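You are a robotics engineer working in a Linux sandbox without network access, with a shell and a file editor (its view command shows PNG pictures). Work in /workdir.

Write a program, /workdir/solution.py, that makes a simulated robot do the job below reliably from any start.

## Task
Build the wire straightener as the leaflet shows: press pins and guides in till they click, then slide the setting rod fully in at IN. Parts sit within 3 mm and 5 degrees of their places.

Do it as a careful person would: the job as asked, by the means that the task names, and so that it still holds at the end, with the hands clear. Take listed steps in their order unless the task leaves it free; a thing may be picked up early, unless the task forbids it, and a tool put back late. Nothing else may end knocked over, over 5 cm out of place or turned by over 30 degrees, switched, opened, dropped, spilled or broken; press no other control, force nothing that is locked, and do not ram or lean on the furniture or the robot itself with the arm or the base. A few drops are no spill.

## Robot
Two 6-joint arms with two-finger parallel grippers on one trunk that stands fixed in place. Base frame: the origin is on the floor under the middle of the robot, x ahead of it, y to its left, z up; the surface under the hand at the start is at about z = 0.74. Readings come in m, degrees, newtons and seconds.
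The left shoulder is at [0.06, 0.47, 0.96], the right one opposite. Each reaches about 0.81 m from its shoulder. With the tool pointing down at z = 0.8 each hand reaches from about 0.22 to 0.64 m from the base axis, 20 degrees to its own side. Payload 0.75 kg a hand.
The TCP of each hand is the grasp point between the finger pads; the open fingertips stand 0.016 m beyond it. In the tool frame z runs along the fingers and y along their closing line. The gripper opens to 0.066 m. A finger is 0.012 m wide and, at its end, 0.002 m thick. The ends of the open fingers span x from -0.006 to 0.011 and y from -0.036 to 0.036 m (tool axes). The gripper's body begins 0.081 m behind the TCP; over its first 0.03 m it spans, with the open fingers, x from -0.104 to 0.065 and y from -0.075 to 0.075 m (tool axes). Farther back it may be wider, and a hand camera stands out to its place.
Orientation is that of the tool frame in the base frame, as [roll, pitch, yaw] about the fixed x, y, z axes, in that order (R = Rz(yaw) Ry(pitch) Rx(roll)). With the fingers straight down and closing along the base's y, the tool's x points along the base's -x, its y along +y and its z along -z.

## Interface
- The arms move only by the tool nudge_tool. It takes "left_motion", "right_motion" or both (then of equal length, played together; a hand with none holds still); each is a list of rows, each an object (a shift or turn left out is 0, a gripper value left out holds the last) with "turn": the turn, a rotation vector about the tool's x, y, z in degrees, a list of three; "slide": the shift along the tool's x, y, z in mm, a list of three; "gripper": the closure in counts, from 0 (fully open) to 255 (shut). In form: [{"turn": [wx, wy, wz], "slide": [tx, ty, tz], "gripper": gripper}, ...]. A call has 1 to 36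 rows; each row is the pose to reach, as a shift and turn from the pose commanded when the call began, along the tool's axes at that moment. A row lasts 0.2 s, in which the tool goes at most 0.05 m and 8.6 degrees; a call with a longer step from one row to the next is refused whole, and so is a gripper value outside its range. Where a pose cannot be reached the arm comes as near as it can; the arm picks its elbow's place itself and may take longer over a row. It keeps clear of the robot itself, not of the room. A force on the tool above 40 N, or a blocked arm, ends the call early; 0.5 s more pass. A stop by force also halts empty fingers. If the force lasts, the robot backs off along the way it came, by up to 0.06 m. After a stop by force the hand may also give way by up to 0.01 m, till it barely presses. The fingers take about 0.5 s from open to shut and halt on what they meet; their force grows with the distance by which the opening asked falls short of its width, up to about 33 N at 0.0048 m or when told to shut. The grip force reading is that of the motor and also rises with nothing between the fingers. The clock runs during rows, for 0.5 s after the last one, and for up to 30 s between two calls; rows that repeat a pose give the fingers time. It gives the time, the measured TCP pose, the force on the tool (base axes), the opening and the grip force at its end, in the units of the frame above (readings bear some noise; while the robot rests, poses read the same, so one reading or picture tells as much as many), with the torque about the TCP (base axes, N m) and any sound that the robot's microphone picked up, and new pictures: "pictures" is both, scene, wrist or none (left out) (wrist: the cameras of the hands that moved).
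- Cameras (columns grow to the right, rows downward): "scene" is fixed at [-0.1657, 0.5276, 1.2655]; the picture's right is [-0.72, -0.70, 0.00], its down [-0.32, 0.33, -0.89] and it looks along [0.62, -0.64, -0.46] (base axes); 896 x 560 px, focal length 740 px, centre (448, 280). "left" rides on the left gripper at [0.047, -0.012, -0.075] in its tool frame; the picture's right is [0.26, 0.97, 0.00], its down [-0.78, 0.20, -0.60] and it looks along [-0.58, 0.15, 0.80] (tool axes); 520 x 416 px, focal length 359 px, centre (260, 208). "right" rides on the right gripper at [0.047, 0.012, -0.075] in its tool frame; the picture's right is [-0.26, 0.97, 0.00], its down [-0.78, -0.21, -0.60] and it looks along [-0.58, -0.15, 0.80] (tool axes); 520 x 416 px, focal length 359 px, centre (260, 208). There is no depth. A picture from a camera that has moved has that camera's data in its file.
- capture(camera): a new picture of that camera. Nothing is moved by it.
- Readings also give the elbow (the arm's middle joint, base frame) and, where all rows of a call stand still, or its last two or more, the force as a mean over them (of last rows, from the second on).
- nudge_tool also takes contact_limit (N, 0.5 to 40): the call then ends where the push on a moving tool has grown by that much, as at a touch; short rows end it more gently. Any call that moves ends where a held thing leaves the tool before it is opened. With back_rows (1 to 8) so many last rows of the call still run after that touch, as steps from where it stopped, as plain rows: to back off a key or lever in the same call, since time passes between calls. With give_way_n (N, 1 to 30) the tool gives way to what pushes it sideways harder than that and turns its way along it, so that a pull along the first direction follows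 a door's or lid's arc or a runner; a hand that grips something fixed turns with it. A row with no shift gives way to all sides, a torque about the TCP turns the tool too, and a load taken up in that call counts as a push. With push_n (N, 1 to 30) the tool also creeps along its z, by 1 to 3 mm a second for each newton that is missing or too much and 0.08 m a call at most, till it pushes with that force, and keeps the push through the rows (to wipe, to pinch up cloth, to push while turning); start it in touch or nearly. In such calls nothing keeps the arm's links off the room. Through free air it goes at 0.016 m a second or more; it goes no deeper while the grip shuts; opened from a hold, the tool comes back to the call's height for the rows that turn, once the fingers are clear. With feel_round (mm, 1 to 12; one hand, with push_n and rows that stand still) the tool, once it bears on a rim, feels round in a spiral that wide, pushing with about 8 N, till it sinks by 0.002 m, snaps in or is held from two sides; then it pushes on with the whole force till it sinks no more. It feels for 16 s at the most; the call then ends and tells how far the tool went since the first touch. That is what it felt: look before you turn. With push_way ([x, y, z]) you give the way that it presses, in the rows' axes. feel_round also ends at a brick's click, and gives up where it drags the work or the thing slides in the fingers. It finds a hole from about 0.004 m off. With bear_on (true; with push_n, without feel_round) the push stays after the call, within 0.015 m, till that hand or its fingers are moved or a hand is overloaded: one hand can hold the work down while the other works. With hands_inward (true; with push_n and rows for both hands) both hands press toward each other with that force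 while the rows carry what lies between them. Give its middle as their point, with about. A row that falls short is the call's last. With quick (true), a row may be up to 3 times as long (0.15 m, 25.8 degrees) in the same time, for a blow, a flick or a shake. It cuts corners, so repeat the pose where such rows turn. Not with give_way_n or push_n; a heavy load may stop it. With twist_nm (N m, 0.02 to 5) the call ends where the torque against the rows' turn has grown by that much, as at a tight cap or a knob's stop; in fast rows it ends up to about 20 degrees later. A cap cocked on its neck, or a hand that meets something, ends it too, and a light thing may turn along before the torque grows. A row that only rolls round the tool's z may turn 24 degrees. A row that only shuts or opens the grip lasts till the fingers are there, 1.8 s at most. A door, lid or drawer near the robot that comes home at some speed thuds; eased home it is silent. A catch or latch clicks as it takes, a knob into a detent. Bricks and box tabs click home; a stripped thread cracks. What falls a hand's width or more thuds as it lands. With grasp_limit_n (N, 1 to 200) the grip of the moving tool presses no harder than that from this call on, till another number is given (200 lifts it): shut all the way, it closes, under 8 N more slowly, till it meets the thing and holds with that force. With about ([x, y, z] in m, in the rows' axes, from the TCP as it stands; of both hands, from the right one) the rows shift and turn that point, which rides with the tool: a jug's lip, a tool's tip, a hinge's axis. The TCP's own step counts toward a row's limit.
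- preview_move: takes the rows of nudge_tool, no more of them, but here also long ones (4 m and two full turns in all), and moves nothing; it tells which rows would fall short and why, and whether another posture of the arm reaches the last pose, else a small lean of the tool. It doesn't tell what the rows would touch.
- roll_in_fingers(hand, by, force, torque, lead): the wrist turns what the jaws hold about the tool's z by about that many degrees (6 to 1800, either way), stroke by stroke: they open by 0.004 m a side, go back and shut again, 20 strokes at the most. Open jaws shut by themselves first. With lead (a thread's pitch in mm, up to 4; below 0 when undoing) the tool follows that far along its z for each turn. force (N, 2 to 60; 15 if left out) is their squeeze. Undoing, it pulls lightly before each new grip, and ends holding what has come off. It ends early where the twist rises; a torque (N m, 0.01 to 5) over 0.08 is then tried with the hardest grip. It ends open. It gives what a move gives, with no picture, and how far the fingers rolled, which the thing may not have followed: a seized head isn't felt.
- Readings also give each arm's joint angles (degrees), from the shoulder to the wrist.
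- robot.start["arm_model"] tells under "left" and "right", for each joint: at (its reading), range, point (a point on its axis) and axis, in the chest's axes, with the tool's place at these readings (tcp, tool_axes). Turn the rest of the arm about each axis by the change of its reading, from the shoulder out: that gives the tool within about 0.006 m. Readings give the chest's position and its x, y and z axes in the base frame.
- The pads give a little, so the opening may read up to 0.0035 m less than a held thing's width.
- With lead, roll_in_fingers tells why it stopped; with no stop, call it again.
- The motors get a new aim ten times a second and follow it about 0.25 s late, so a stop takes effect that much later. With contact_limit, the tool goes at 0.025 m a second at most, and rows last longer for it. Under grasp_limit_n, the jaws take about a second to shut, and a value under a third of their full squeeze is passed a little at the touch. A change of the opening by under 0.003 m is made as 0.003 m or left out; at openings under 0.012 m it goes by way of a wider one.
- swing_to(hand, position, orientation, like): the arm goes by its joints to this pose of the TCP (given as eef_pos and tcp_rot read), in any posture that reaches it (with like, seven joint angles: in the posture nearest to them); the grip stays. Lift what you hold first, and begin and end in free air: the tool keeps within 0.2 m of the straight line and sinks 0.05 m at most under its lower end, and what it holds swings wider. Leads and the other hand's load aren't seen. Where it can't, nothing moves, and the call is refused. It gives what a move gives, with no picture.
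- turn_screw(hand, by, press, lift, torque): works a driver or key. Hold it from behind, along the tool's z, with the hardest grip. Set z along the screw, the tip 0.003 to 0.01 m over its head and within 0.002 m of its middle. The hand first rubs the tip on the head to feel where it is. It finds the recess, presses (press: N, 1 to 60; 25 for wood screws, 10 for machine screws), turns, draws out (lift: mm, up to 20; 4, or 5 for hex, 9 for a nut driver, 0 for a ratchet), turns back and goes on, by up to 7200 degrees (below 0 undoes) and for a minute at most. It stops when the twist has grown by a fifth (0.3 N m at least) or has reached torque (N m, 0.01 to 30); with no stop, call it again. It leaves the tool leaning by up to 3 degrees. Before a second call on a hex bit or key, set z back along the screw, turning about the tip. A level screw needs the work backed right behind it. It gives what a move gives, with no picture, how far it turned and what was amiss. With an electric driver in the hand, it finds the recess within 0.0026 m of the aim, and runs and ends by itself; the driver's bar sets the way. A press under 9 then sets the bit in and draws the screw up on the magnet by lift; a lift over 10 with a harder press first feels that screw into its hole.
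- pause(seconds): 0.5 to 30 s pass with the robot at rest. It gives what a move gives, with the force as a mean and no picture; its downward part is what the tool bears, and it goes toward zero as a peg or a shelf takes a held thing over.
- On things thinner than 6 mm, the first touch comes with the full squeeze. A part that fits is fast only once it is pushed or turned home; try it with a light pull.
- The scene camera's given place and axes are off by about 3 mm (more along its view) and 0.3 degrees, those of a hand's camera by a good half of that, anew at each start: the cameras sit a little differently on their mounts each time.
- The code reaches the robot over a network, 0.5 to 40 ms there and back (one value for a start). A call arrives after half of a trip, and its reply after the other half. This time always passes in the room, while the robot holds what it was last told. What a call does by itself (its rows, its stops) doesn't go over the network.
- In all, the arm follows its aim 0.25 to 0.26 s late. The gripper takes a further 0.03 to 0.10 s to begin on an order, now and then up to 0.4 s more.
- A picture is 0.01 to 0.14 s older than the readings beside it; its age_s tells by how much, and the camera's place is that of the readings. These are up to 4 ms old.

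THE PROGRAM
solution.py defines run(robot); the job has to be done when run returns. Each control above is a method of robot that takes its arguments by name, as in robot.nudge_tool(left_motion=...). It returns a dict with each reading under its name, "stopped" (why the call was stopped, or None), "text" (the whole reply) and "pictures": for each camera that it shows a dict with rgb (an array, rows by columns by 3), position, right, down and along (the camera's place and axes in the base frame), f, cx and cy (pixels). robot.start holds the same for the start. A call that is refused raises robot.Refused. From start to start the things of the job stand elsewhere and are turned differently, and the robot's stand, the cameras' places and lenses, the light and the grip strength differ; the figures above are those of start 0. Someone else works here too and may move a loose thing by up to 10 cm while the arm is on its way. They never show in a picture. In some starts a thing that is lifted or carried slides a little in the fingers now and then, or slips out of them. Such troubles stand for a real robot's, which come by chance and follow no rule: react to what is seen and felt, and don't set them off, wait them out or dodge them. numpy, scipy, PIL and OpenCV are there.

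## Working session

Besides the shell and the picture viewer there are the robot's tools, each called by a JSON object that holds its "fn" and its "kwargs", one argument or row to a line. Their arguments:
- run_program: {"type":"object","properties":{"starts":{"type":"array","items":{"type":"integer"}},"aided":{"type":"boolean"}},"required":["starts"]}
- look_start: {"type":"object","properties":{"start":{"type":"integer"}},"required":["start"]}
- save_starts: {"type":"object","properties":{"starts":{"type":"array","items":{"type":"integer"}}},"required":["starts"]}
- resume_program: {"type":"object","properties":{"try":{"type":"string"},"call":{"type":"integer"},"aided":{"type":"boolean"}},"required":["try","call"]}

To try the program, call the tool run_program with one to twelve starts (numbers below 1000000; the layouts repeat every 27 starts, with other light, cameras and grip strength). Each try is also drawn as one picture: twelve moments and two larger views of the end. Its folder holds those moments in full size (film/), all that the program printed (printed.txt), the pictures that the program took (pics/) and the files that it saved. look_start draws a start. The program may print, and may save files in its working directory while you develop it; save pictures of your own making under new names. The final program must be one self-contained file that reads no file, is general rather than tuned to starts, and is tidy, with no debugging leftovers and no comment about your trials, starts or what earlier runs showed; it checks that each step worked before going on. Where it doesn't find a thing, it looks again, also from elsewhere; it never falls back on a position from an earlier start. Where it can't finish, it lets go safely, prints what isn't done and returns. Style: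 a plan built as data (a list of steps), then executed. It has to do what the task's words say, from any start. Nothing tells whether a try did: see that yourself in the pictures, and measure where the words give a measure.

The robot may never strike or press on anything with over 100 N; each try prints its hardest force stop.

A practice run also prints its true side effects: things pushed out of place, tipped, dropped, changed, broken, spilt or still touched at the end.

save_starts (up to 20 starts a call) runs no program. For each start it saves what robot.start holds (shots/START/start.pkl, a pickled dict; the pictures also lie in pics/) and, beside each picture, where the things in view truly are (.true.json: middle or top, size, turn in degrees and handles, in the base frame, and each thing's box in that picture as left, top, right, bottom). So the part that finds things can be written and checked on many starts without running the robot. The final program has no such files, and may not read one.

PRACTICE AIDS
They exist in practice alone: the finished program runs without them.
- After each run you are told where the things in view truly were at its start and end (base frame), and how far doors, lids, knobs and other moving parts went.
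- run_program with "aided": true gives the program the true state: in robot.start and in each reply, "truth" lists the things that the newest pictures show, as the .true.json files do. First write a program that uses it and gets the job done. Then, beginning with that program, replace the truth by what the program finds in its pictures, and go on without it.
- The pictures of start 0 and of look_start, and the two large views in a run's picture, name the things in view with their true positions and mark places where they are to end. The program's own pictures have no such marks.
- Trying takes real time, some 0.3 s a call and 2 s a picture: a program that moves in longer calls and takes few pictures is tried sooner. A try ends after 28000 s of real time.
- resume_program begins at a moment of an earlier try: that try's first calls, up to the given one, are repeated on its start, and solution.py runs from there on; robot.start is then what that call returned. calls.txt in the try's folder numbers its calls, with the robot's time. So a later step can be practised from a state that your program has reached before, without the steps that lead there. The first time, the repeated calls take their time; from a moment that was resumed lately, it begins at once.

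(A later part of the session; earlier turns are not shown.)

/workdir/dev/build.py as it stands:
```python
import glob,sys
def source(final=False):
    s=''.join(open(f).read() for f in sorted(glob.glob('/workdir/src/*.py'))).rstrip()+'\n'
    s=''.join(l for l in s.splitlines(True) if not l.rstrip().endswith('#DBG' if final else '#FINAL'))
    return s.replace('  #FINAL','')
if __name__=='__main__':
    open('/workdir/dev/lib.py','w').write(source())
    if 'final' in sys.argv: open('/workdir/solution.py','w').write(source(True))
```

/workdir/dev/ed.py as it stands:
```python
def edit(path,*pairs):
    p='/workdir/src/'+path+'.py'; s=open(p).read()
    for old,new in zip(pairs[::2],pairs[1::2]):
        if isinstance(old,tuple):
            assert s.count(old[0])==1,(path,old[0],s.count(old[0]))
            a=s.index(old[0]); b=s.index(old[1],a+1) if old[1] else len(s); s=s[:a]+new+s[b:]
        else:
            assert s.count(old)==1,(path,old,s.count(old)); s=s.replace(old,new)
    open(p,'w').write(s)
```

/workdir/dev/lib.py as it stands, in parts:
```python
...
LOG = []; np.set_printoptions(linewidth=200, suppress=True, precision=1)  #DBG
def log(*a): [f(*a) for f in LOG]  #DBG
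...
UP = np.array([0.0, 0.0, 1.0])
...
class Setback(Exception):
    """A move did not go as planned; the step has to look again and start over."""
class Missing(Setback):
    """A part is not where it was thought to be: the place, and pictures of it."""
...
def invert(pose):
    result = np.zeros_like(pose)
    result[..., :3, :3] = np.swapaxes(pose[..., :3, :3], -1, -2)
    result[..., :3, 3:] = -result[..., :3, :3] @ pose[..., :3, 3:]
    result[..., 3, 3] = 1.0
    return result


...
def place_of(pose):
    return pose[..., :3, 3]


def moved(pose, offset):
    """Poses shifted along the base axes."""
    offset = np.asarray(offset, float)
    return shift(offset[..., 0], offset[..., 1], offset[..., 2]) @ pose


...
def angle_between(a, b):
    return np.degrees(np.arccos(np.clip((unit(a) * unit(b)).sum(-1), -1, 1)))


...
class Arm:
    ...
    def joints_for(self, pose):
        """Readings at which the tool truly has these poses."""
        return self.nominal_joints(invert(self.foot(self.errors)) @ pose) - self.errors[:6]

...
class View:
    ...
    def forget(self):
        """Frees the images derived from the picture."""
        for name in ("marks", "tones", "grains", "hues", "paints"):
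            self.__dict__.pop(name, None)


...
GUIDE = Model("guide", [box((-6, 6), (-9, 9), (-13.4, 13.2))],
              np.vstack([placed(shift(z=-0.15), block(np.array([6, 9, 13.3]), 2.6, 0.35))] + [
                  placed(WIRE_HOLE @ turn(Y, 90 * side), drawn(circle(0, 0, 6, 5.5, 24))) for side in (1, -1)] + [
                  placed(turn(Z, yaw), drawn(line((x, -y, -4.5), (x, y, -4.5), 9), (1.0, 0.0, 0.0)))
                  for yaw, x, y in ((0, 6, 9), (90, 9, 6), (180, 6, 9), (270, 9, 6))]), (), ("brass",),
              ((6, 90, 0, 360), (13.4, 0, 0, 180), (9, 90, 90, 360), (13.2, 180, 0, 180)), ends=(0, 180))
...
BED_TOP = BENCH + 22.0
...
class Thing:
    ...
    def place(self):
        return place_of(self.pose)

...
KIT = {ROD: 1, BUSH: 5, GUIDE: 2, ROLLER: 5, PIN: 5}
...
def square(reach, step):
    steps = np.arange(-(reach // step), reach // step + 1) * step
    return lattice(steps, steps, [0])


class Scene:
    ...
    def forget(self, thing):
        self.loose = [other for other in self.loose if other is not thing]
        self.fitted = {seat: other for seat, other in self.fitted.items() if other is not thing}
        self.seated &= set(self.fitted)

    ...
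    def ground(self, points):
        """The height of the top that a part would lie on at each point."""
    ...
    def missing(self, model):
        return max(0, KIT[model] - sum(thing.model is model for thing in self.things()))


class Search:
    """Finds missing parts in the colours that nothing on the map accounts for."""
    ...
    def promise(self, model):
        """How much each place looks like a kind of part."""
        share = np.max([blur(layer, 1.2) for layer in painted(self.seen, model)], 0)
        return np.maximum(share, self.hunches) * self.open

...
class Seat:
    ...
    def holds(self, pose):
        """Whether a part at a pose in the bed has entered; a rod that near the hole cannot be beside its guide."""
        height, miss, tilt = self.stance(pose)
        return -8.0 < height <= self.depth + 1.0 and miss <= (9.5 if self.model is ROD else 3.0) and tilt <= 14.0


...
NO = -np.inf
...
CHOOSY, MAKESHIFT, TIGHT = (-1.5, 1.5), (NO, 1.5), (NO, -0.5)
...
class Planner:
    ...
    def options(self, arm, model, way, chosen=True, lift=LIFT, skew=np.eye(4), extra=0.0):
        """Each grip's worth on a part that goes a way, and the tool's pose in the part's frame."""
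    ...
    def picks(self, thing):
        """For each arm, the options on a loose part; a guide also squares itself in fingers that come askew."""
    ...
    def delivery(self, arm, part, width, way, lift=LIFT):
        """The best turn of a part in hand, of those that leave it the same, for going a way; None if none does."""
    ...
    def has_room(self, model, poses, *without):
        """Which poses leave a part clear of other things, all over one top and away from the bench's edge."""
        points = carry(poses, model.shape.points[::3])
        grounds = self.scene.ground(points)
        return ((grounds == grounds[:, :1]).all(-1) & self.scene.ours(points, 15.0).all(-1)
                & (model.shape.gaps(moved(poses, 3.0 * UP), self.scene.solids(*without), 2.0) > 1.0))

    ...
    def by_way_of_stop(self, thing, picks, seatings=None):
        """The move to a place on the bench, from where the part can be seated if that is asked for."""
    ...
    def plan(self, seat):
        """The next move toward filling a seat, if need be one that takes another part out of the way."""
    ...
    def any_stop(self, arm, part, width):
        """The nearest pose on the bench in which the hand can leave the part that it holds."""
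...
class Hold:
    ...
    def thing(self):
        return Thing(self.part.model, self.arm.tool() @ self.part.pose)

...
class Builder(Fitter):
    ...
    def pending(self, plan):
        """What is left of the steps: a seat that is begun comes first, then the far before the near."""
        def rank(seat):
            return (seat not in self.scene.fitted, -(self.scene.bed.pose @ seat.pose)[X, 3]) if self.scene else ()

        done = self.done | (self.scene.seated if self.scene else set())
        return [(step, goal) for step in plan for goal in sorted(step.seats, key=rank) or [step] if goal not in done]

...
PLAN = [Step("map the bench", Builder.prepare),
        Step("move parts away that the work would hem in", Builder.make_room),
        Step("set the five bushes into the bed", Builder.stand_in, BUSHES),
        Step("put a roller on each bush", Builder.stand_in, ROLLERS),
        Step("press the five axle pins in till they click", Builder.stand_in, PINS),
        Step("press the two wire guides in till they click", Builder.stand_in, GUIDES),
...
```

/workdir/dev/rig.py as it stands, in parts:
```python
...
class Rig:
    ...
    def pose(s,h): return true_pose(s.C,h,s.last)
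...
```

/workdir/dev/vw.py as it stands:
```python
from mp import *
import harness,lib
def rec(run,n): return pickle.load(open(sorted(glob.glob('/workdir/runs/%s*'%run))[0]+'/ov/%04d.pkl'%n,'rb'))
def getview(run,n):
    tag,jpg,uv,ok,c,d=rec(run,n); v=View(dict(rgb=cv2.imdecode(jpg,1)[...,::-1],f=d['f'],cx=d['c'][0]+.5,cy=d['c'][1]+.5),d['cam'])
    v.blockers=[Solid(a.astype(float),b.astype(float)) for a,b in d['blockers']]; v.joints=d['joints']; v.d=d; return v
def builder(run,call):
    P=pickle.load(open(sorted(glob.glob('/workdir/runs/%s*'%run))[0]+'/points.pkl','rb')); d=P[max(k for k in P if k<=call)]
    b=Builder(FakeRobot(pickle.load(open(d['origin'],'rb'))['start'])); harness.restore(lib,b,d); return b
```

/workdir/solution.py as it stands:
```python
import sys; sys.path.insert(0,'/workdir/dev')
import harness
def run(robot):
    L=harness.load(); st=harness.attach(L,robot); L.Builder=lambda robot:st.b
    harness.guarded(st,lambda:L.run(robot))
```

View /workdir/runs/032_start1124/film.png

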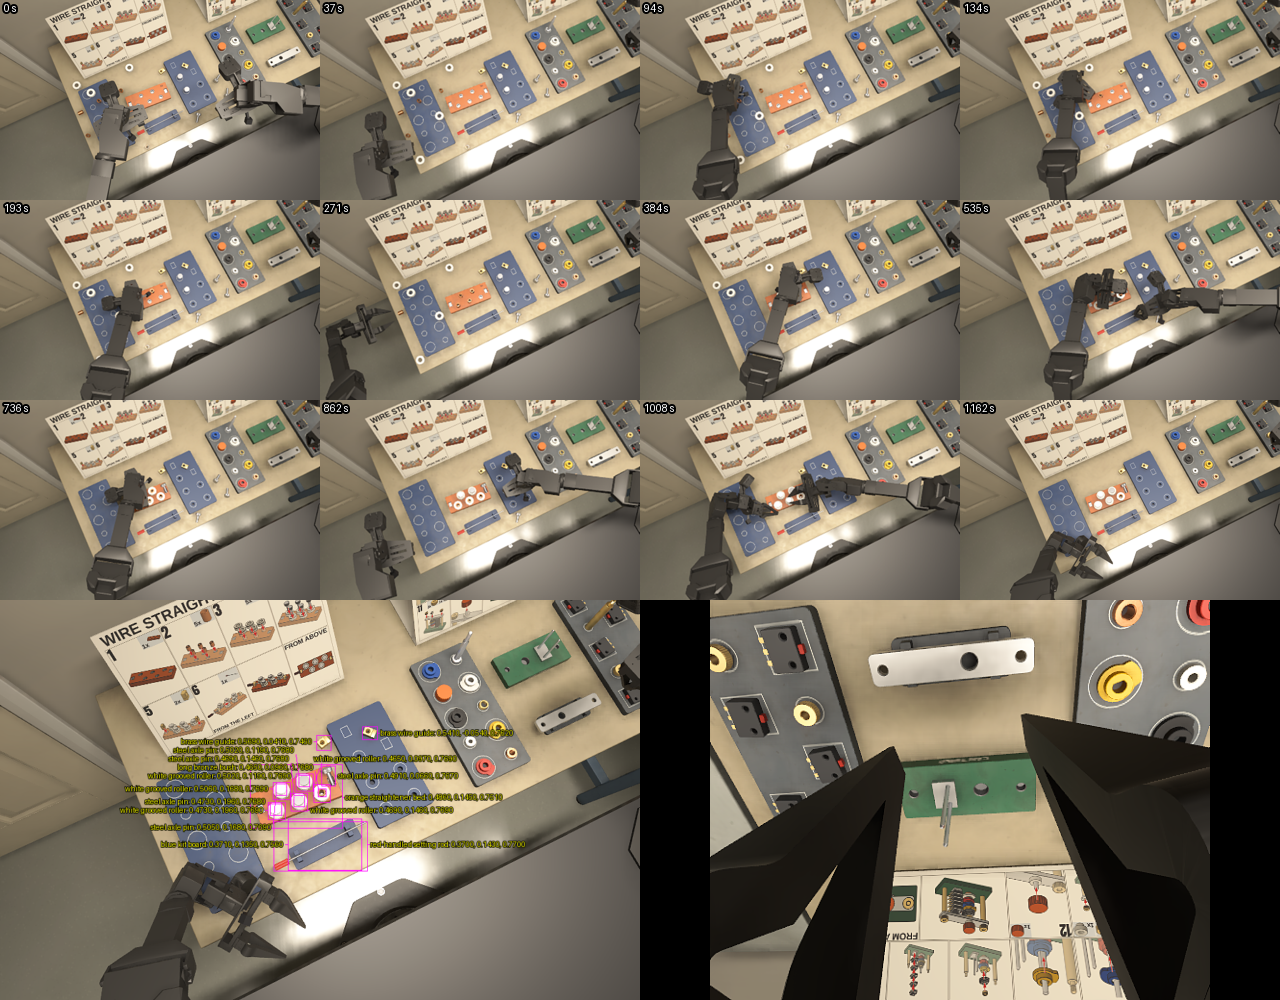

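```bash
cd /workdir && export OMP_NUM_THREADS=1 && grep -n -E "search \[(69|70)|MAP|REVIEW" runs/032_start1124/log.txt | head -12 | cut -c1-140; grep -n -A3 -E "search \[498\.   59" runs/032_start1124/log.txt | head; sed -n 1,315p src/h_find.py
```

```text
32:   search [709.2 -75.  750. ] 0.39 None 0.00 0
56:MAP missing [0, 0, 0, 0, 0] bed [486.1 138.5 762. ] 85.65
679:REVIEW missing [0, 0, 0, 0, 1] bed [486.1 139.4 762. ] 85.60
681:REVIEW missing [0, 0, 0, 0, 0] bed [486.1 139.4 762. ] 85.60
1035:REVIEW missing [0, 0, 0, 0, 0] bed [486.3 138.6 762. ] 85.41
1053:REVIEW missing [0, 0, 0, 0, 0] bed [486.1 138.5 762. ] 85.54
1071:REVIEW missing [0, 0, 0, 0, 0] bed [485.8 139.  762. ] 85.50
1089:REVIEW missing [0, 0, 0, 0, 0] bed [486.  138.9 762. ] 85.67
1107:REVIEW missing [0, 0, 0, 0, 0] bed [485.8 139.  762. ] 85.68
651:   search [498.   59.3 772. ] 0.61 pin 0.39 336
652-   search [432.   23.3 750. ] 0.55 None 0.00 0
653-   search [459.   20.3 750. ] 0.55 None 0.00 0
654-   search [498.   74.3 772. ] 0.55 pin 0.39 336


# ------------------------------------------------------------------ finding things

KIT = {ROD: 1, BUSH: 5, GUIDE: 2, ROLLER: 5, PIN: 5}
LYING, LEANING = (1.5, 1.5, 0.3, 0.7, 0.7, 4), (1.5, 1.5, 1.5, 7, 7, 5)   # spreads about a first guess


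def best_views(views, point, others, count):
    """The nearest, steepest views that show a point."""
    probes = point + lattice((-8, 8), (-8, 8), (4,))
    views = sorted(views, key=lambda view: length(view.eye - point) / view.focal / (0.6 + unit(view.eye - point)[Z]))
    return list(islice((view for view in views if view.shows(probes, others).sum() >= 3), count))


@cache
def sketch(model, direction):
    """Some of a small model's edges as seen from a direction, and how many each stands for."""
    edges = model.outline(250.0 * unit(np.array(direction, float)))
    thinning = 1 + len(edges) // 40
    return edges[::thinning], thinning


def scan(model, poses, offsets, views, slack):
    """How well the model's edges agree with the views at each pose, shifted by each offset."""
    total, count = 0.0, 0
    middle = place_of(poses).mean(0)
    for view in views:
        eyes = carry(invert(poses), view.eye[None])[:, 0]
        sketches = [sketch(model, tuple(direction)) for direction in np.rint(6 * unit(eyes))]
        points, tangents = map(np.vstack, zip(*(posed(pose, edges) for pose, (edges, _) in zip(poses, sketches))))
        pixels, normals = (array.astype(np.float32) for array in view.normals(points, tangents))
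        shifts = (view.project(middle + offsets) - view.project(middle[None])).astype(np.float32)
        sizes, weights = np.array([(len(edges), thinning) for edges, thinning in sketches]).T
        scores = view.agreement(pixels + shifts[:, None], normals, slack * view.focal / length(view.eye - middle))
        total += np.add.reduceat(scores, np.cumsum(sizes) - sizes, axis=1) * weights
        count += sizes * weights
    return ((total - 0.1 * count) / np.sqrt(count)).T


def painted(seen, model):
    """How much the paints seen in several views are a model's; other foreign ones count a little."""
    worth = np.array([0] + [1.0 if paint in model.paints else 0.0 if paint in ("bench", "blue") else 0.25
                            for paint in PAINTS], np.float32)
    return worth[seen].sum(0) / ((seen > 0).sum(0, np.float32) + 1.0)


def colour_share(model, pose, views):
    """How much of a part at a pose has its colour in the pictures."""
    return painted(np.array([view.paint_at(carry(pose, model.core)) for view in views]), model).mean()


def square(reach, step):
    steps = np.arange(-(reach // step), reach // step + 1) * step
    return lattice(steps, steps, [0])


class Scene:
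    """What stands and lies where."""

    def __init__(self, trays):
        self.trays = [Thing(model, pose) for model, pose in zip(TRAYS, trays)]
        self.middle = place_of(trays).mean(0) * [1, 1, 0] + BENCH * UP
        self.station = self.leaflet = self.stand = self.bed = None
        self.loose = []
        self.fitted = {}      # seat -> the part that stands in it
        self.seated = set()   # the seats whose part is at home
        self.lenience = 0.0   # grows while a part stays lost

    def proof(self, model):
        """The support from which a fit to a loose part counts."""
        return model.support - self.lenience

    def work(self):
        """The bed with what stands in it."""
        return [self.bed, *self.fitted.values()]

    def furniture(self):
        """What stands on the bench and has to stay where it is."""
        return self.trays + [self.leaflet, self.stand]

    def things(self):
        known = [self.station] + self.furniture() + self.work() + self.loose
        return [thing for thing in known if thing is not None]

    def firm(self):
        """The bed with the parts whose place in it is certain."""
        return [self.bed, *(thing for seat, thing in self.fitted.items() if seat in self.seated)]

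    def assembly(self):
        return Assembly([Thing(thing.model, invert(self.bed.pose) @ thing.pose) for thing in self.firm()])

    def put(self, seat, height):
        """Notes how far from home the part in a seat stands; None if it is at home."""
        self.fitted[seat].pose = self.bed.pose @ seat.pose @ shift(z=height or 0.0)
        self.seated = self.seated | {seat} if height is None else self.seated - {seat}

    def left(self, seat):
        """How far from home the part in a seat stands."""
        return seat.stance(invert(self.bed.pose) @ self.fitted[seat].pose)[0]

    def move_bed(self, pose):
        """Puts the bed, level on the bench, and its parts at another place on the map."""
        before, self.bed.pose = self.bed.pose, flat_pose(*place_of(pose)[:2], BED_TOP, heading(pose[:3, X]))
        for thing in self.fitted.values():
            thing.pose = self.bed.pose @ invert(before) @ thing.pose

    def imagined(self, bed):
        """The scene as it would be with the bed at another pose and no part left lying about."""
        scene = copy(self)
        scene.loose, scene.bed = [], copy(self.bed)
        scene.fitted = {seat: copy(thing) for seat, thing in self.fitted.items()}
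        scene.move_bed(bed)
        return scene

    def forget(self, thing):
        self.loose = [other for other in self.loose if other is not thing]
        self.fitted = {seat: other for seat, other in self.fitted.items() if other is not thing}
        self.seated &= set(self.fitted)

    def solids(self, *without):
        return [solid for thing in self.things() if thing not in without for solid in thing.solids] + [TRUNK]

    def near(self, point, reach, *without):
        return [solid for solid in self.solids(*without) if solid.distance(point) < reach]

    def ground(self, points):
        """The height of the top that a part would lie on at each point."""
        heights = np.full(points.shape[:-1], BENCH)
        for thing in self.trays + [self.stand, self.bed]:
            if thing is not None:
                top = thing.solids[0].corners[:, Z].max()
                over = thing.solids[0].distance(points * [1, 1, 0] + (top - 1) * UP) < 0
                heights[over] = np.maximum(heights[over], top)
        return heights

    def clearance(self, thing):
        """How far a part is above the top that it would lie on."""
        return carry(thing.pose, thing.model.shape.points)[:, Z].min() - self.ground(thing.place[None])[0]

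    def ours(self, points, margin):
        """Which points lie over this station's part of the bench, by a margin."""
        level = points * [1, 1, 0] + BENCH * UP
        x, y, _ = np.moveaxis(carry(invert(self.station.pose), level), -1, 0)
        return ((x > margin) & (x < 500 - margin) & (y < -margin) & (y > -650 + max(margin, 0))
                & (self.leaflet.solids[0].distance(level) > max(margin, 3.0)))

    def find_furniture(self, model, views, offset, reach, yaws):
        """The bench or the leaflet, which stand somewhere about the trays."""
        poses, offsets = flat_pose(*(self.middle + offset), yaws), square(reach, 5.0)
        others = self.solids()
        scores = np.zeros((len(poses), len(offsets)))
        for view in views:
            edges = sighted(model, poses[len(poses) // 2], view, others)[::2]
            for score, pose in zip(scores, poses):
                points, tangents = posed(pose, edges)
                score += view.agreement(view.project(points + offsets[:, None]),
                                        view.normals(points, tangents)[1], 6.0).sum(-1)
        i, j = np.unravel_index(scores.argmax(), scores.shape)
        found = fit(model, moved(poses[i], offsets[j]), views, (4, 4, 0, 0, 0, 1), others, draws=300)
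        return Thing(model, found.pose) if found.support > 0.4 else None

    def find_block(self, model, views, z, looks=None):
        """The bed or the rod's stand, by its paint and by its outline, or that of `looks`."""
        grid = Grid(self.middle[X] + np.array([-170, 170]), self.middle[Y] + np.array([-260, 260]), 4.0, 110.0)
        corners = model.solids[0].corners
        points = grid.points(z + corners[:, Z].max())
        share = painted(np.array([view.paint_at(points) for view in views]), model)
        for tray in self.trays:
            share[tray.solids[0].distance(points * [1, 1, 0] + (BENCH + 8) * UP) < 4] = 0.0
        half = corners.max(0)
        inside = lattice(np.linspace(-1, 1, 15) * (half[X] - 4), np.linspace(-1, 1, 5) * (half[Y] - 4), [0])
        around = rectangle(0, 0, 0, half[X] + 7, half[Y] + 7, 14)[:, :3]
        weights = np.concatenate([np.ones(len(inside)), -np.ones(len(around))])
        _, (x, y, yaw) = grid.match(share, np.vstack([inside, around]), np.arange(0.0, 180.0, 3.0), weights)
        others = self.near(np.array([x, y, BENCH]), 150.0, self.stand, *self.work())
        views = best_views(views, np.array([x, y, BED_TOP + 10]), others, 6)
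        found = max((fit(looks or model, flat_pose(x, y, z, yaw + turned), views, (4, 4, 0, 0, 0, 2), others, draws=400)
                     for turned in (0, 180)), key=lambda found: found.merit)
        return Thing(model, found.pose) if found.support > 0.4 else None

    def find_rod(self, views):
        """Looks for the rod in the forks of its stand."""
        views = best_views(views, self.stand.place + 30.0 * UP, (), 8)
        found = max((fit(ROD, self.stand.pose @ flat_pose(0, 0, 30, yaw) @ shift(x=96) @ turn(Y, 90), views,
                         (6, 0.5, 0.3, 0, 0.1, 0.3), self.stand.solids, self.stand.pose, 300) for yaw in (0, 180)),
                    key=lambda found: found.merit)
        if found.support > self.proof(ROD) and colour_share(ROD, found.pose, views) > 0.4:
            self.loose.append(Thing(ROD, found.pose))

    def refind_bed(self, views):
        """Looks for the bed with its parts, first where it was; tells whether it was seen."""
        others = self.solids(*self.firm())
        found = fit(self.assembly(), self.bed.pose, best_views(views, self.bed.place + 30.0 * UP, others, 4),
                    (6, 6, 0.5, 0.1, 0.1, 3), others, draws=1500)
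        log('  refind bed', untwist(invert(self.bed.pose) @ found.pose), '%.2f %d' % (found.support, found.count))  #DBG
        bed = found if found.support > 0.5 else self.find_block(BED, views, BED_TOP, self.assembly())
        if bed:
            self.move_bed(bed.pose)
        return bed is not None

    def weed(self, views):
        """Strikes loose parts off the map that the pictures show not to be there."""
        for thing in self.loose:
            others = self.near(thing.place, 120.0, thing)
            near = best_views(views, thing.place, others, 3)
            found = fit(thing.model, thing.pose, near, LYING, others, draws=120)
            if (found.count > 60 and found.support < self.proof(thing.model) - 0.12
                    and colour_share(thing.model, thing.pose, near) < 0.5):
                log('  weeded', thing.model.name, thing.place, '%.2f %d' % (found.support, found.count))  #DBG
                self.forget(thing)

    def missing(self, model):
        return max(0, KIT[model] - sum(thing.model is model for thing in self.things()))


class Search:
    """Finds missing parts in the colours that nothing on the map accounts for."""

    def __init__(self, scene, views, middle, reach, hunch=0.0):
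        """Searches within `reach` of the middle, which itself has the promise `hunch` whatever its colours."""
        self.scene, self.views = scene, views
        grid = Grid(middle[X] + np.array([-1, 1]) * min(reach, 280), middle[Y] + np.array([-reach, reach]), 3.0, 0)
        self.floor = grid.points(0.0)
        self.floor[..., Z] = scene.ground(self.floor)
        self.points = self.floor + np.array([6.0, 15.0, 26.0])[:, None, None, None] * UP
        self.open = scene.ours(self.floor, -5.0)
        self.hunches = np.maximum(hunch * (length((self.floor - middle)[..., :2]) < 25.0),
                                  0.22 * (self.floor[..., Z] == BED_TOP))
        self.seen = np.array([view.paint_at(self.points) for view in views])
        for view, seen in zip(views, self.seen):
            foreign = seen > PAINT_NUMBERS["blue"]
            behind = self.behind(view, self.points[foreign])
            seen[foreign] *= scene.ours(behind, 2.0) & ~scene.bed.solids[0].hides(view.eye, behind, 1.5)
        for thing in scene.things():
            if thing.model in KIT:
                self.account_for(thing)

    @staticmethod
    def behind(view, points):
        """Where the rays through points meet the bench."""
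        return view.eye + (points - view.eye) * (BENCH - view.eye[Z]) / (points - view.eye)[:, Z:]

    def account_for(self, thing):
        for solid in thing.solids:
            self.open &= solid.distance(self.floor * [1, 1, 0] + solid.centre[Z] * UP) > 4.0
            near = length(self.floor - solid.centre) < solid.radius + 45.0
            for view, seen in zip(self.views, self.seen):
                foreign = near & (seen > PAINT_NUMBERS["blue"])
                if foreign.any():
                    seen[foreign] *= ~solid.hides(view.eye, self.behind(view, self.points[foreign]), 2.5)

    def promise(self, model):
        """How much each place looks like a kind of part."""
        share = np.max([blur(layer, 1.2) for layer in painted(self.seen, model)], 0)
        return np.maximum(share, self.hunches) * self.open

    def identify(self, models, point, leaning):
        """The kind and pose of a part near a point that best explain the pictures."""
        others = self.scene.near(point, 70.0)
        views, offsets = best_views(self.views, point, others, 5), square(15, 3.0)
        grounds = np.unique(self.scene.ground(point + square(24, 8.0)))
        guesses = []
        for model in models if views else ():
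            step = np.degrees(4.0 / max(length(model.shape.points).max(), 15.0))
            for (height, tilt, roll, period), ground in product(model.leanings if leaning else model.rests, grounds):
                yaws = np.linspace(0, period, int(np.ceil(period / step)), endpoint=False)
                poses = flat_pose(point[X], point[Y], ground + height, yaws) @ turn(Y, tilt) @ turn(Z, roll)
                scores = scan(model, poses, offsets, views[:3], 2.0)
                i, j = np.unravel_index(scores.argmax(), scores.shape)
                guesses.append((scores[i, j], model, moved(poses[i], offsets[j])))
        guesses.sort(key=lambda guess: -guess[0])
        best = None, Fit(None, 0.0, 0)
        for score, model, pose in guesses[:3 + leaning]:
            if score > max(0.8 * guesses[0][0], 1.0):
                found = fit_part(model, pose, views, LEANING if leaning else LYING, others, draws=120 + 200 * leaning)
                if found.count > 60 and colour_share(model, found.pose, views) > 0.2 and found.merit > best[1].merit:
                    best = model, found
        return best

    def adopt(self, model, pose):
        rivals = [solid for thing in self.scene.things() if thing.model in KIT for solid in thing.solids]
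        if self.scene.missing(model) > 0 and all(solid.distance(place_of(pose)) > 3.0 for solid in rivals):
            self.scene.loose.append(Thing(model, pose))
            self.account_for(self.scene.loose[-1])
            return True
        return False

    def run(self, patience=40):
        """Puts what it finds on the map, trying the most promising places first."""
        doubtful, promises = [], {}
        while len(doubtful) < patience:
            promises = promises or {model: self.promise(model) for model in KIT if self.scene.missing(model)}
            if not promises:
                break
            promise = np.max(list(promises.values()), 0) * self.open
            cell = np.unravel_index(promise.argmax(), promise.shape)
            if promise[cell] < 0.2:
                break
            point = self.floor[cell] + 10.0 * UP
            self.open &= length(self.floor - self.floor[cell]) > 14.0
            models = [model for model in promises if promises[model][cell] > 0.6 * promise[cell]]
            model, found = self.identify(models, point, False)
            if promise[cell] > 0.55 and (model is None or found.support < model.support + 0.15):
                other, leaning = self.identify(models, point, True)
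                if leaning.support > found.support + 0.07:
                    model, found = other, leaning
            log('   search',point,'%.2f'%promise[cell],model and model.name,'%.2f %d'%(found.support,found.count))  #DBG
            if model and found.support > model.support + 0.05 and self.adopt(model, found.pose):
                promises = {}
            else:
                doubtful.append((model, found))
        for model, found in sorted(doubtful, key=lambda pair: -pair[1].merit):
            if model and found.support > self.scene.proof(model):
                self.adopt(model, found.pose)
```

```bash
cd /workdir/dev && export OMP_NUM_THREADS=1 && python - <<'E'
from ed import edit
edit('h_find',"""        grounds = np.unique(self.scene.ground(point + square(24, 8.0)))
""","""        grounds = list(np.unique(self.scene.ground(point + square(24, 8.0))))
        if leaning and BED_TOP in grounds:
            grounds.append(BED_TOP - 6.0)   # it may dip into a hole or a slot
""")
edit('i_grips',"""        raise Setback("no grip takes a %s to its seat" % seat.model.name)
""","""        for thing in self.scene.loose:
            if thing.model is seat.model and self.best_pick(thing) == NO:
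                self.scene.forget(thing)   # it may have been seen wrongly
        raise Missing(self.scene.bed.place)
""","""    def way_into(self, seat):
""","""    def best_pick(self, thing):
        return max(worth.max() for worth, _ in self.picks(thing).values())

    def way_into(self, seat):
""","""                hemmed = max(worth.max() for worth, _ in self.picks(thing).values()) == NO
                move = self.by_way_of_stop(thing, picks) if hemmed else None
""","""                move = self.by_way_of_stop(thing, picks) if self.best_pick(thing) == NO else None
""",'''        """The nearest pose on the bench in which the hand can leave the part that it holds."""
''','''        """The nearest pose on the bench in which the hand can leave its part, if possible one to take it up well."""
        def handy(stop):
            self.least, self.margin = CHOOSY
            return any(self.options(taker, part.model, [(stop,)])[0].max() > NO for taker in self.arms)

''',"""        for drop, stops in product((0.0, 3.0, 6.0), lying + [as_held[self.has_room(part.model, as_held)]]):
""","""        kinds = lying + [as_held[self.has_room(part.model, as_held)]]
        for drop, choosy, stops in product((0.0, 3.0, 6.0), (True, False), kinds):
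""","""                if self.delivery(arm, part, width, [(stop,)]) is not None:
""","""                if self.delivery(arm, part, width, [(stop,)]) is not None and (not choosy or handy(stop)):
""")
E
cd .. && python dev/build.py && awk 'length>120 && !/#DBG/ {print FILENAME": "FNR}' src/*.py; cd dev; (timeout 280 python - <<'E'
from vw import *
import time
for run,call in (('032_start1114',762),('032_start1114',792),('031_start1087',772)):
    b=builder(run,call); sc=b.scene; pl=b.planner
    seat=[g for s,g in b.pending(PLAN)][0]
    for it in range(4):
        t=time.process_time(); mv=pl.plan(seat); ask=(mv.held@mv.approach)[1,1]<.99
        print(run,call,'move',mv.arm.hand,mv.thing.place.round(),'w',mv.width,'askew',ask,'stop',None if mv.stop is None else place_of(mv.stop).round(),'worth %.1f'%mv.worth,'%.1fs'%(time.process_time()-t),flush=True)
        if mv.stop is None: break
        stop=mv.stop
        if ask and mv.width>26:
            part=Thing(GUIDE,invert(mv.approach)); sc.forget(mv.thing)
            mv.arm.joints=mv.arm.joints_for(moved(mv.thing.pose@mv.approach,30*UP))
            if pl.delivery(mv.arm,part,29.6,[(stop,)]) is None:
                t=time.process_time(); stop=pl.any_stop(mv.arm,part,29.6)
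                print('   any_stop',place_of(stop).round(),'tilt',angle_between(stop[:3,2],UP).round(),'%.1fs'%(time.process_time()-t),flush=True)
            sc.loose.append(Thing(GUIDE,stop))
        else: mv.thing.pose=stop
E
) > /tmp/a.txt 2>&1 &
timeout 250 python - <<'E'
from vw import *
import time
b=builder('032_start1124',690); sc=b.scene; pl=b.planner
seat=[g for s,g in b.pending(PLAN)][0]
try: pl.plan(seat)
except Missing as m: print('Missing',[sc.missing(k) for k in KIT])
lib.LOG.append(lambda *a:print(*a))
views=[getview('032_start1124',n) for n in (234,235,236)]
t=time.process_time(); Search(sc,views,sc.bed.place,140.,.7).run(); print('%.1fs'%(time.process_time()-t))
for t in sc.loose: print(t.model.name,t.place.round(1),angle_between(t.pose[:3,2],UP))
for it in range(3):
    mv=pl.plan(seat); print(mv.arm.hand,mv.thing.place,mv.width,None if mv.stop is None else place_of(mv.stop),mv.worth)
    if mv.stop is None: break
    mv.thing.pose=mv.stop
E
wait; cat /tmp/a.txt
```

```text
Traceback (most recent call last):
  File "<stdin>", line 7, in <module>
  File "/workdir/dev/lib.py", line 2008, in plan
    wanted = np.array([thing.place for thing in self.scene.loose if thing.model is seat.model])
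                                                                                   ^^^^^^^^^^
AttributeError: 'Step' object has no attribute 'model'
Traceback (most recent call last):
  File "<stdin>", line 5, in <module>
  File "/workdir/dev/lib.py", line 2008, in plan
    wanted = np.array([thing.place for thing in self.scene.loose if thing.model is seat.model])
                                                                                   ^^^^^^^^^^
AttributeError: 'Step' object has no attribute 'model'
```

```bash
cd /workdir/dev && export OMP_NUM_THREADS=1; (timeout 200 python - <<'E'
from vw import *
import time
for run,call in (('032_start1114',762),('032_start1114',792),('031_start1087',772)):
    b=builder(run,call); sc=b.scene; pl=b.planner
    seat=[g for s,g in b.pending(PLAN) if s.seats][0]
    for it in range(4):
        t=time.process_time(); mv=pl.plan(seat); ask=(mv.held@mv.approach)[1,1]<.99
        print(run,call,'move',mv.arm.hand,mv.thing.place.round(),'w',mv.width,'askew',ask,'stop',None if mv.stop is None else place_of(mv.stop).round(),'worth %.1f'%mv.worth,'%.1fs'%(time.process_time()-t),flush=True)
        if mv.stop is None: break
        stop=mv.stop
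        if ask and mv.width>26:
            part=Thing(GUIDE,invert(mv.approach)); sc.forget(mv.thing)
            mv.arm.joints=mv.arm.joints_for(moved(mv.thing.pose@mv.approach,30*UP))
            if pl.delivery(mv.arm,part,29.6,[(stop,)]) is None:
                t=time.process_time(); stop=pl.any_stop(mv.arm,part,29.6)
                print('   any_stop',place_of(stop).round(),'tilt',angle_between(stop[:3,2],UP).round(),'%.1fs'%(time.process_time()-t),flush=True)
            sc.loose.append(Thing(GUIDE,stop))
        else: mv.thing.pose=stop
E
) > /tmp/a.txt 2>&1 &
timeout 200 python - <<'E'
from vw import *
import time
b=builder('032_start1124',690); sc=b.scene; pl=b.planner
seat=[g for s,g in b.pending(PLAN) if s.seats][0]
try: pl.plan(seat)
except Missing as m: print('Missing',[sc.missing(k) for k in KIT])
lib.LOG.append(lambda *a:print(*a))
views=[getview('032_start1124',n) for n in (234,235,236)]
t=time.process_time(); Search(sc,views,sc.bed.place,140.,.7).run(); print('%.1fs'%(time.process_time()-t))
for t in sc.loose: print(t.model.name,t.place.round(1),angle_between(t.pose[:3,2],UP))
for it in range(3):
    mv=pl.plan(seat); print(mv.arm.hand,mv.thing.place,mv.width,None if mv.stop is None else place_of(mv.stop),mv.worth)
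    if mv.stop is None: break
    mv.thing.pose=mv.stop
E
wait; cat /tmp/a.txt
```

```text
Missing [0, 0, 0, 0, 1]
   search [532.29  -1.44 766.  ] 0.75 None 0.00 0
   search [511.29  -4.44 766.  ] 0.75 pin 0.61 84
2.3s
rod [368.5 226.4 770.4] 89.97515271680892
guide [541.1 -61.9 762.1] 89.60306329499193
guide [568.8  33.7 746.2] 89.31285471329038
pin [501.  -10.8 758.4] 132.0449252084779
right [500.95 -10.82 758.37] 10.0 [412.21 -91.03 764.8 ] 15.578516629466142
right [412.21 -91.03 764.89] 21.6 None 17.11474197403666
032_start1114 762 move right [572. -31. 762.] w 26.4 askew True stop [567.  -8. 765.] worth 11.3 3.8s
   any_stop [567.  -8. 762.] tilt 90.0 0.2s
032_start1114 762 move right [567.  -8. 762.] w 26.4 askew False stop [447. -48. 765.] worth 13.2 3.8s
032_start1114 762 move left [447. -48. 765.] w 12.0 askew False stop None worth 13.1 0.3s
032_start1114 792 move left [565.  -8. 762.] w 26.4 askew True stop [397. 332. 765.] worth 11.6 3.3s
   any_stop [567.  -8. 762.] tilt 90.0 0.1s
032_start1114 792 move left [567.  -8. 762.] w 26.4 askew False stop [387. 382. 765.] worth 13.7 0.5s
032_start1114 792 move left [387. 382. 765.] w 12.0 askew False stop None worth 14.0 0.2s
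031_start1087 772 move right [571. -26. 762.] w 26.4 askew True stop [506. -44. 765.] worth 11.0 2.1s
   any_stop [546. -54. 762.] tilt 90.0 0.1s
031_start1087 772 move right [546. -54. 762.] w 17.6 askew False stop [416. -34. 769.] worth 14.3 0.6s
031_start1087 772 move left [416. -34. 769.] w 12.0 askew False stop None worth 14.3 0.2s
```

```bash
cd /workdir/dev && export OMP_NUM_THREADS=1; grep -n "tint" ../src/*.py | cut -c1-170; timeout 200 python - <<'E'
from vw import *
import time
b=builder('032_start1124',690); sc=b.scene; pl=b.planner
seat=[g for s,g in b.pending(PLAN) if s.seats][0]
try: pl.plan(seat)
except Missing as m: print('Missing',[sc.missing(k) for k in KIT])
lib.LOG.append(lambda *a:print(*a))
views=[getview('032_start1124',n) for n in (234,235,236)]
for v in views:
    v.tint=b.tints[[a for a in b.arms if a.hand==v.d['hand']][0]]
t=time.process_time(); Search(sc,views,sc.bed.place,140.,.7).run(); print('%.1fs'%(time.process_time()-t))
for t in sc.loose: print(t.model.name,t.place.round(1),angle_between(t.pose[:3,2],UP))
for it in range(3):
    mv=pl.plan(seat); print(mv.arm.hand,mv.thing.place,mv.width,None if mv.stop is None else place_of(mv.stop),mv.worth)
    if mv.stop is None: break
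    mv.thing.pose=mv.stop
E
```

```text
../src/c_view.py:47:        self.tint = np.zeros(2)
../src/c_view.py:110:        misfit = ((self.hues - self.tint.astype(np.float32))[:, :, None] - table[:, :2]) / table[:, 2:]
../src/k_eyes.py:16:        self.tints = {}
../src/k_eyes.py:58:        view.tint = self.tints.get(arm, view.tint)
../src/k_eyes.py:152:            tint = np.median(hues, 0)
../src/k_eyes.py:154:                tint = np.median(hues[(abs(hues - tint) < [0.15, 0.04]).all(-1)], 0)
../src/k_eyes.py:155:            self.tints[camera] = tint
../src/k_eyes.py:158:            view.tint = self.tints[view.arm]
Missing [0, 0, 0, 0, 1]
   search [472.29 118.56 772.  ] 0.70 pin 0.33 196
   search [475.29 160.56 772.  ] 0.70 pin 0.35 90
   search [487.29 151.56 772.  ] 0.70 None 0.00 0
   search [490.29 130.56 772.  ] 0.70 None 0.00 0
   search [502.29 139.56 772.  ] 0.70 pin 0.52 67
   search [496.29  61.56 772.  ] 0.54 pin 0.42 113
   search [448.29  22.56 750.  ] 0.44 None 0.00 0
   search [463.29  34.56 750.  ] 0.41 None 0.00 0
   search [439.29  34.56 750.  ] 0.40 None 0.00 0
   search [409.29  25.56 750.  ] 0.40 None 0.00 0
   search [460.29  58.56 772.  ] 0.40 None 0.00 0
   search [508.29  52.56 772.  ] 0.38 None 0.00 0
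   search [385.29  25.56 750.  ] 0.38 None 0.00 0
   search [502.29  43.56 750.  ] 0.37 None 0.00 0
   search [475.29  58.56 772.  ] 0.36 None 0.00 0
   search [493.29 259.56 750.  ] 0.36 None 0.00 0
   search [508.29  19.56 750.  ] 0.36 None 0.00 0
   search [526.29  22.56 750.  ] 0.33 None 0.00 0
   search [418.29  37.56 750.  ] 0.32 None 0.00 0
   search [397.29  34.56 750.  ] 0.32 None 0.00 0
   search [544.29  37.56 750.  ] 0.32 None 0.00 0
   search [433.29  19.56 750.  ] 0.31 None 0.00 0
   search [394.29 190.56 750.  ] 0.31 None 0.00 0
   search [394.29 175.56 750.  ] 0.30 None 0.00 0
   search [553.29  22.56 750.  ] 0.29 None 0.00 0
   search [493.29  22.56 750.  ] 0.28 None 0.00 0
   search [472.29  22.56 750.  ] 0.28 pin 0.35 63
   search [514.29  34.56 750.  ] 0.28 None 0.00 0
   search [532.29 259.56 750.  ] 0.27 None 0.00 0
   search [445.29  58.56 772.  ] 0.27 None 0.00 0
   search [481.29  34.56 750.  ] 0.26 None 0.00 0
   search [529.29 280.56 766.  ] 0.26 None 0.00 0
   search [562.29  -4.44 766.  ] 0.25 None 0.00 0
   search [394.29 160.56 750.  ] 0.25 None 0.00 0
   search [613.29  -1.44 750.  ] 0.24 None 0.00 0
   search [373.29  16.56 750.  ] 0.24 None 0.00 0
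   search [517.29  58.56 750.  ] 0.24 None 0.00 0
   search [544.29 211.56 750.  ] 0.23 None 0.00 0
   search [517.29 256.56 750.  ] 0.23 None 0.00 0
   search [391.29  55.56 750.  ] 0.22 None 0.00 0
3.0s
rod [368.5 226.4 770.4] 89.97515271680892
guide [541.1 -61.9 762.1] 89.60306329499193
guide [568.8  33.7 746.2] 89.31285471329038Traceback (most recent call last):
  File "<stdin>", line 14, in <module>
  File "/workdir/dev/lib.py", line 2018, in plan
    raise Missing(self.scene.bed.place)
lib.Missing: [486.29 138.56 762.  ]
```

```bash
cd /workdir/dev && export OMP_NUM_THREADS=1; python - <<'E'
from ed import edit
edit('h_find',"""            if promise[cell] > 0.55 and (model is None or found.support < model.support + 0.15):
""","""            likely = promise[cell] > (0.35 if self.floor[cell][Z] == BED_TOP else 0.55)
            if likely and (model is None or found.support < model.support + 0.15):
""")
E
cd .. && python dev/build.py && cd dev && timeout 200 python - <<'E'
from vw import *
import time
for call,ns in ((690,(234,235,236)),(696,None)):
    b=builder('032_start1124',call); sc=b.scene; pl=b.planner
    seat=[g for s,g in b.pending(PLAN) if s.seats][0]
    try: pl.plan(seat)
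    except Missing as m: print('Missing',[sc.missing(k) for k in KIT])
    lib.LOG[:]=[lambda *a:print(*a) if a[3] else 0]
    if ns is None:
        import re
        L=open('/workdir/runs/032_start1124/log.txt').read(); ns=[int(x) for x in re.findall(r'#(\d+) c696',L)][:3]
    views=[getview('032_start1124',n) for n in ns]
    for v in views:
        v.tint=b.tints[[a for a in b.arms if a.hand==v.d['hand']][0]]
    t=time.process_time(); Search(sc,views,sc.bed.place,140.,.7).run(); print('%.1fs'%(time.process_time()-t))
    for t in sc.loose: print(t.model.name,t.place.round(1),angle_between(t.pose[:3,2],UP))
    try:
      for it in range(3):
        mv=pl.plan(seat); print(mv.arm.hand,mv.thing.place,mv.width,None if mv.stop is None else place_of(mv.stop),mv.worth)
        if mv.stop is None: break
        mv.thing.pose=mv.stop
    except Missing: print('still missing')
E
```

```text
Missing [0, 0, 0, 0, 1]
   search [472.29 118.56 772.  ] 0.70 pin 0.33 196
   search [475.29 160.56 772.  ] 0.70 pin 0.35 90
   search [502.29 139.56 772.  ] 0.70 pin 0.52 67
   search [496.29  61.56 772.  ] 0.54 pin 0.70 105
2.7s
rod [368.5 226.4 770.4] 89.97515271680892
guide [541.1 -61.9 762.1] 89.60306329499193
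guide [568.8  33.7 746.2] 89.31285471329038
pin [490.2  60.3 766.8] 65.06609990307865
left [490.2   60.34 766.76] 21.6 [402.21 -41.03 764.8 ] 11.508567862558456
left [402.21 -41.03 764.89] 21.6 None 17.283714007626244
Missing [0, 0, 0, 0, 1]Traceback (most recent call last):
  File "<stdin>", line 15, in <module>
  File "/workdir/dev/lib.py", line 1630, in run
    promises = promises or {model: self.promise(model) for model in KIT if self.scene.missing(model)}
                                   ~~~~~~~~~~~~^^^^^^^
  File "/workdir/dev/lib.py", line 1590, in promise
    share = np.max([blur(layer, 1.2) for layer in painted(self.seen, model)], 0)
                                                  ~~~~~~~^^^^^^^^^^^^^^^^^^
  File "/workdir/dev/lib.py", line 1380, in painted
    return worth[seen].sum(0) / ((seen > 0).sum(0, np.float32) + 1.0)
           ~~~~~^^^^^^
IndexError: arrays used as indices must be of integer (or boolean) type
```

```bash
cd /workdir && mkdir -p old/v28 && cp src/* old/v28/ && python dev/build.py final && cp solution.py old/v28/solution_final.py && awk 'length>120 {print "long", FNR}' solution.py; grep -n -E "DBG|FINAL|[^.]\blog\(|\bshow\(|open\(|pickle|CHECKPOINT" solution.py; python - <<'E'
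import runpy,ast,builtins,re
d=runpy.run_path('solution.py'); src=open('solution.py').read(); t=ast.parse(src)
stored={n.id for n in ast.walk(t) if isinstance(n,ast.Name) and not isinstance(n.ctx,ast.Load)}|{a.arg for n in ast.walk(t) if isinstance(n,ast.arguments) for a in n.args+n.kwonlyargs+[x for x in (n.vararg,n.kwarg) if x]}|{n.name for n in ast.walk(t) if isinstance(n,(ast.FunctionDef,ast.ClassDef,ast.ExceptHandler))}
print('undefined',{n.id for n in ast.walk(t) if isinstance(n,ast.Name)}-stored-set(d)-set(dir(builtins)))
print('unused',[n.name for n in ast.walk(t) if isinstance(n,(ast.FunctionDef,ast.ClassDef)) and len(re.findall(r'\b%s\b'%n.name,src))<2 and not n.name.startswith('__')])
E
```

```text
undefined set()
unused []
```

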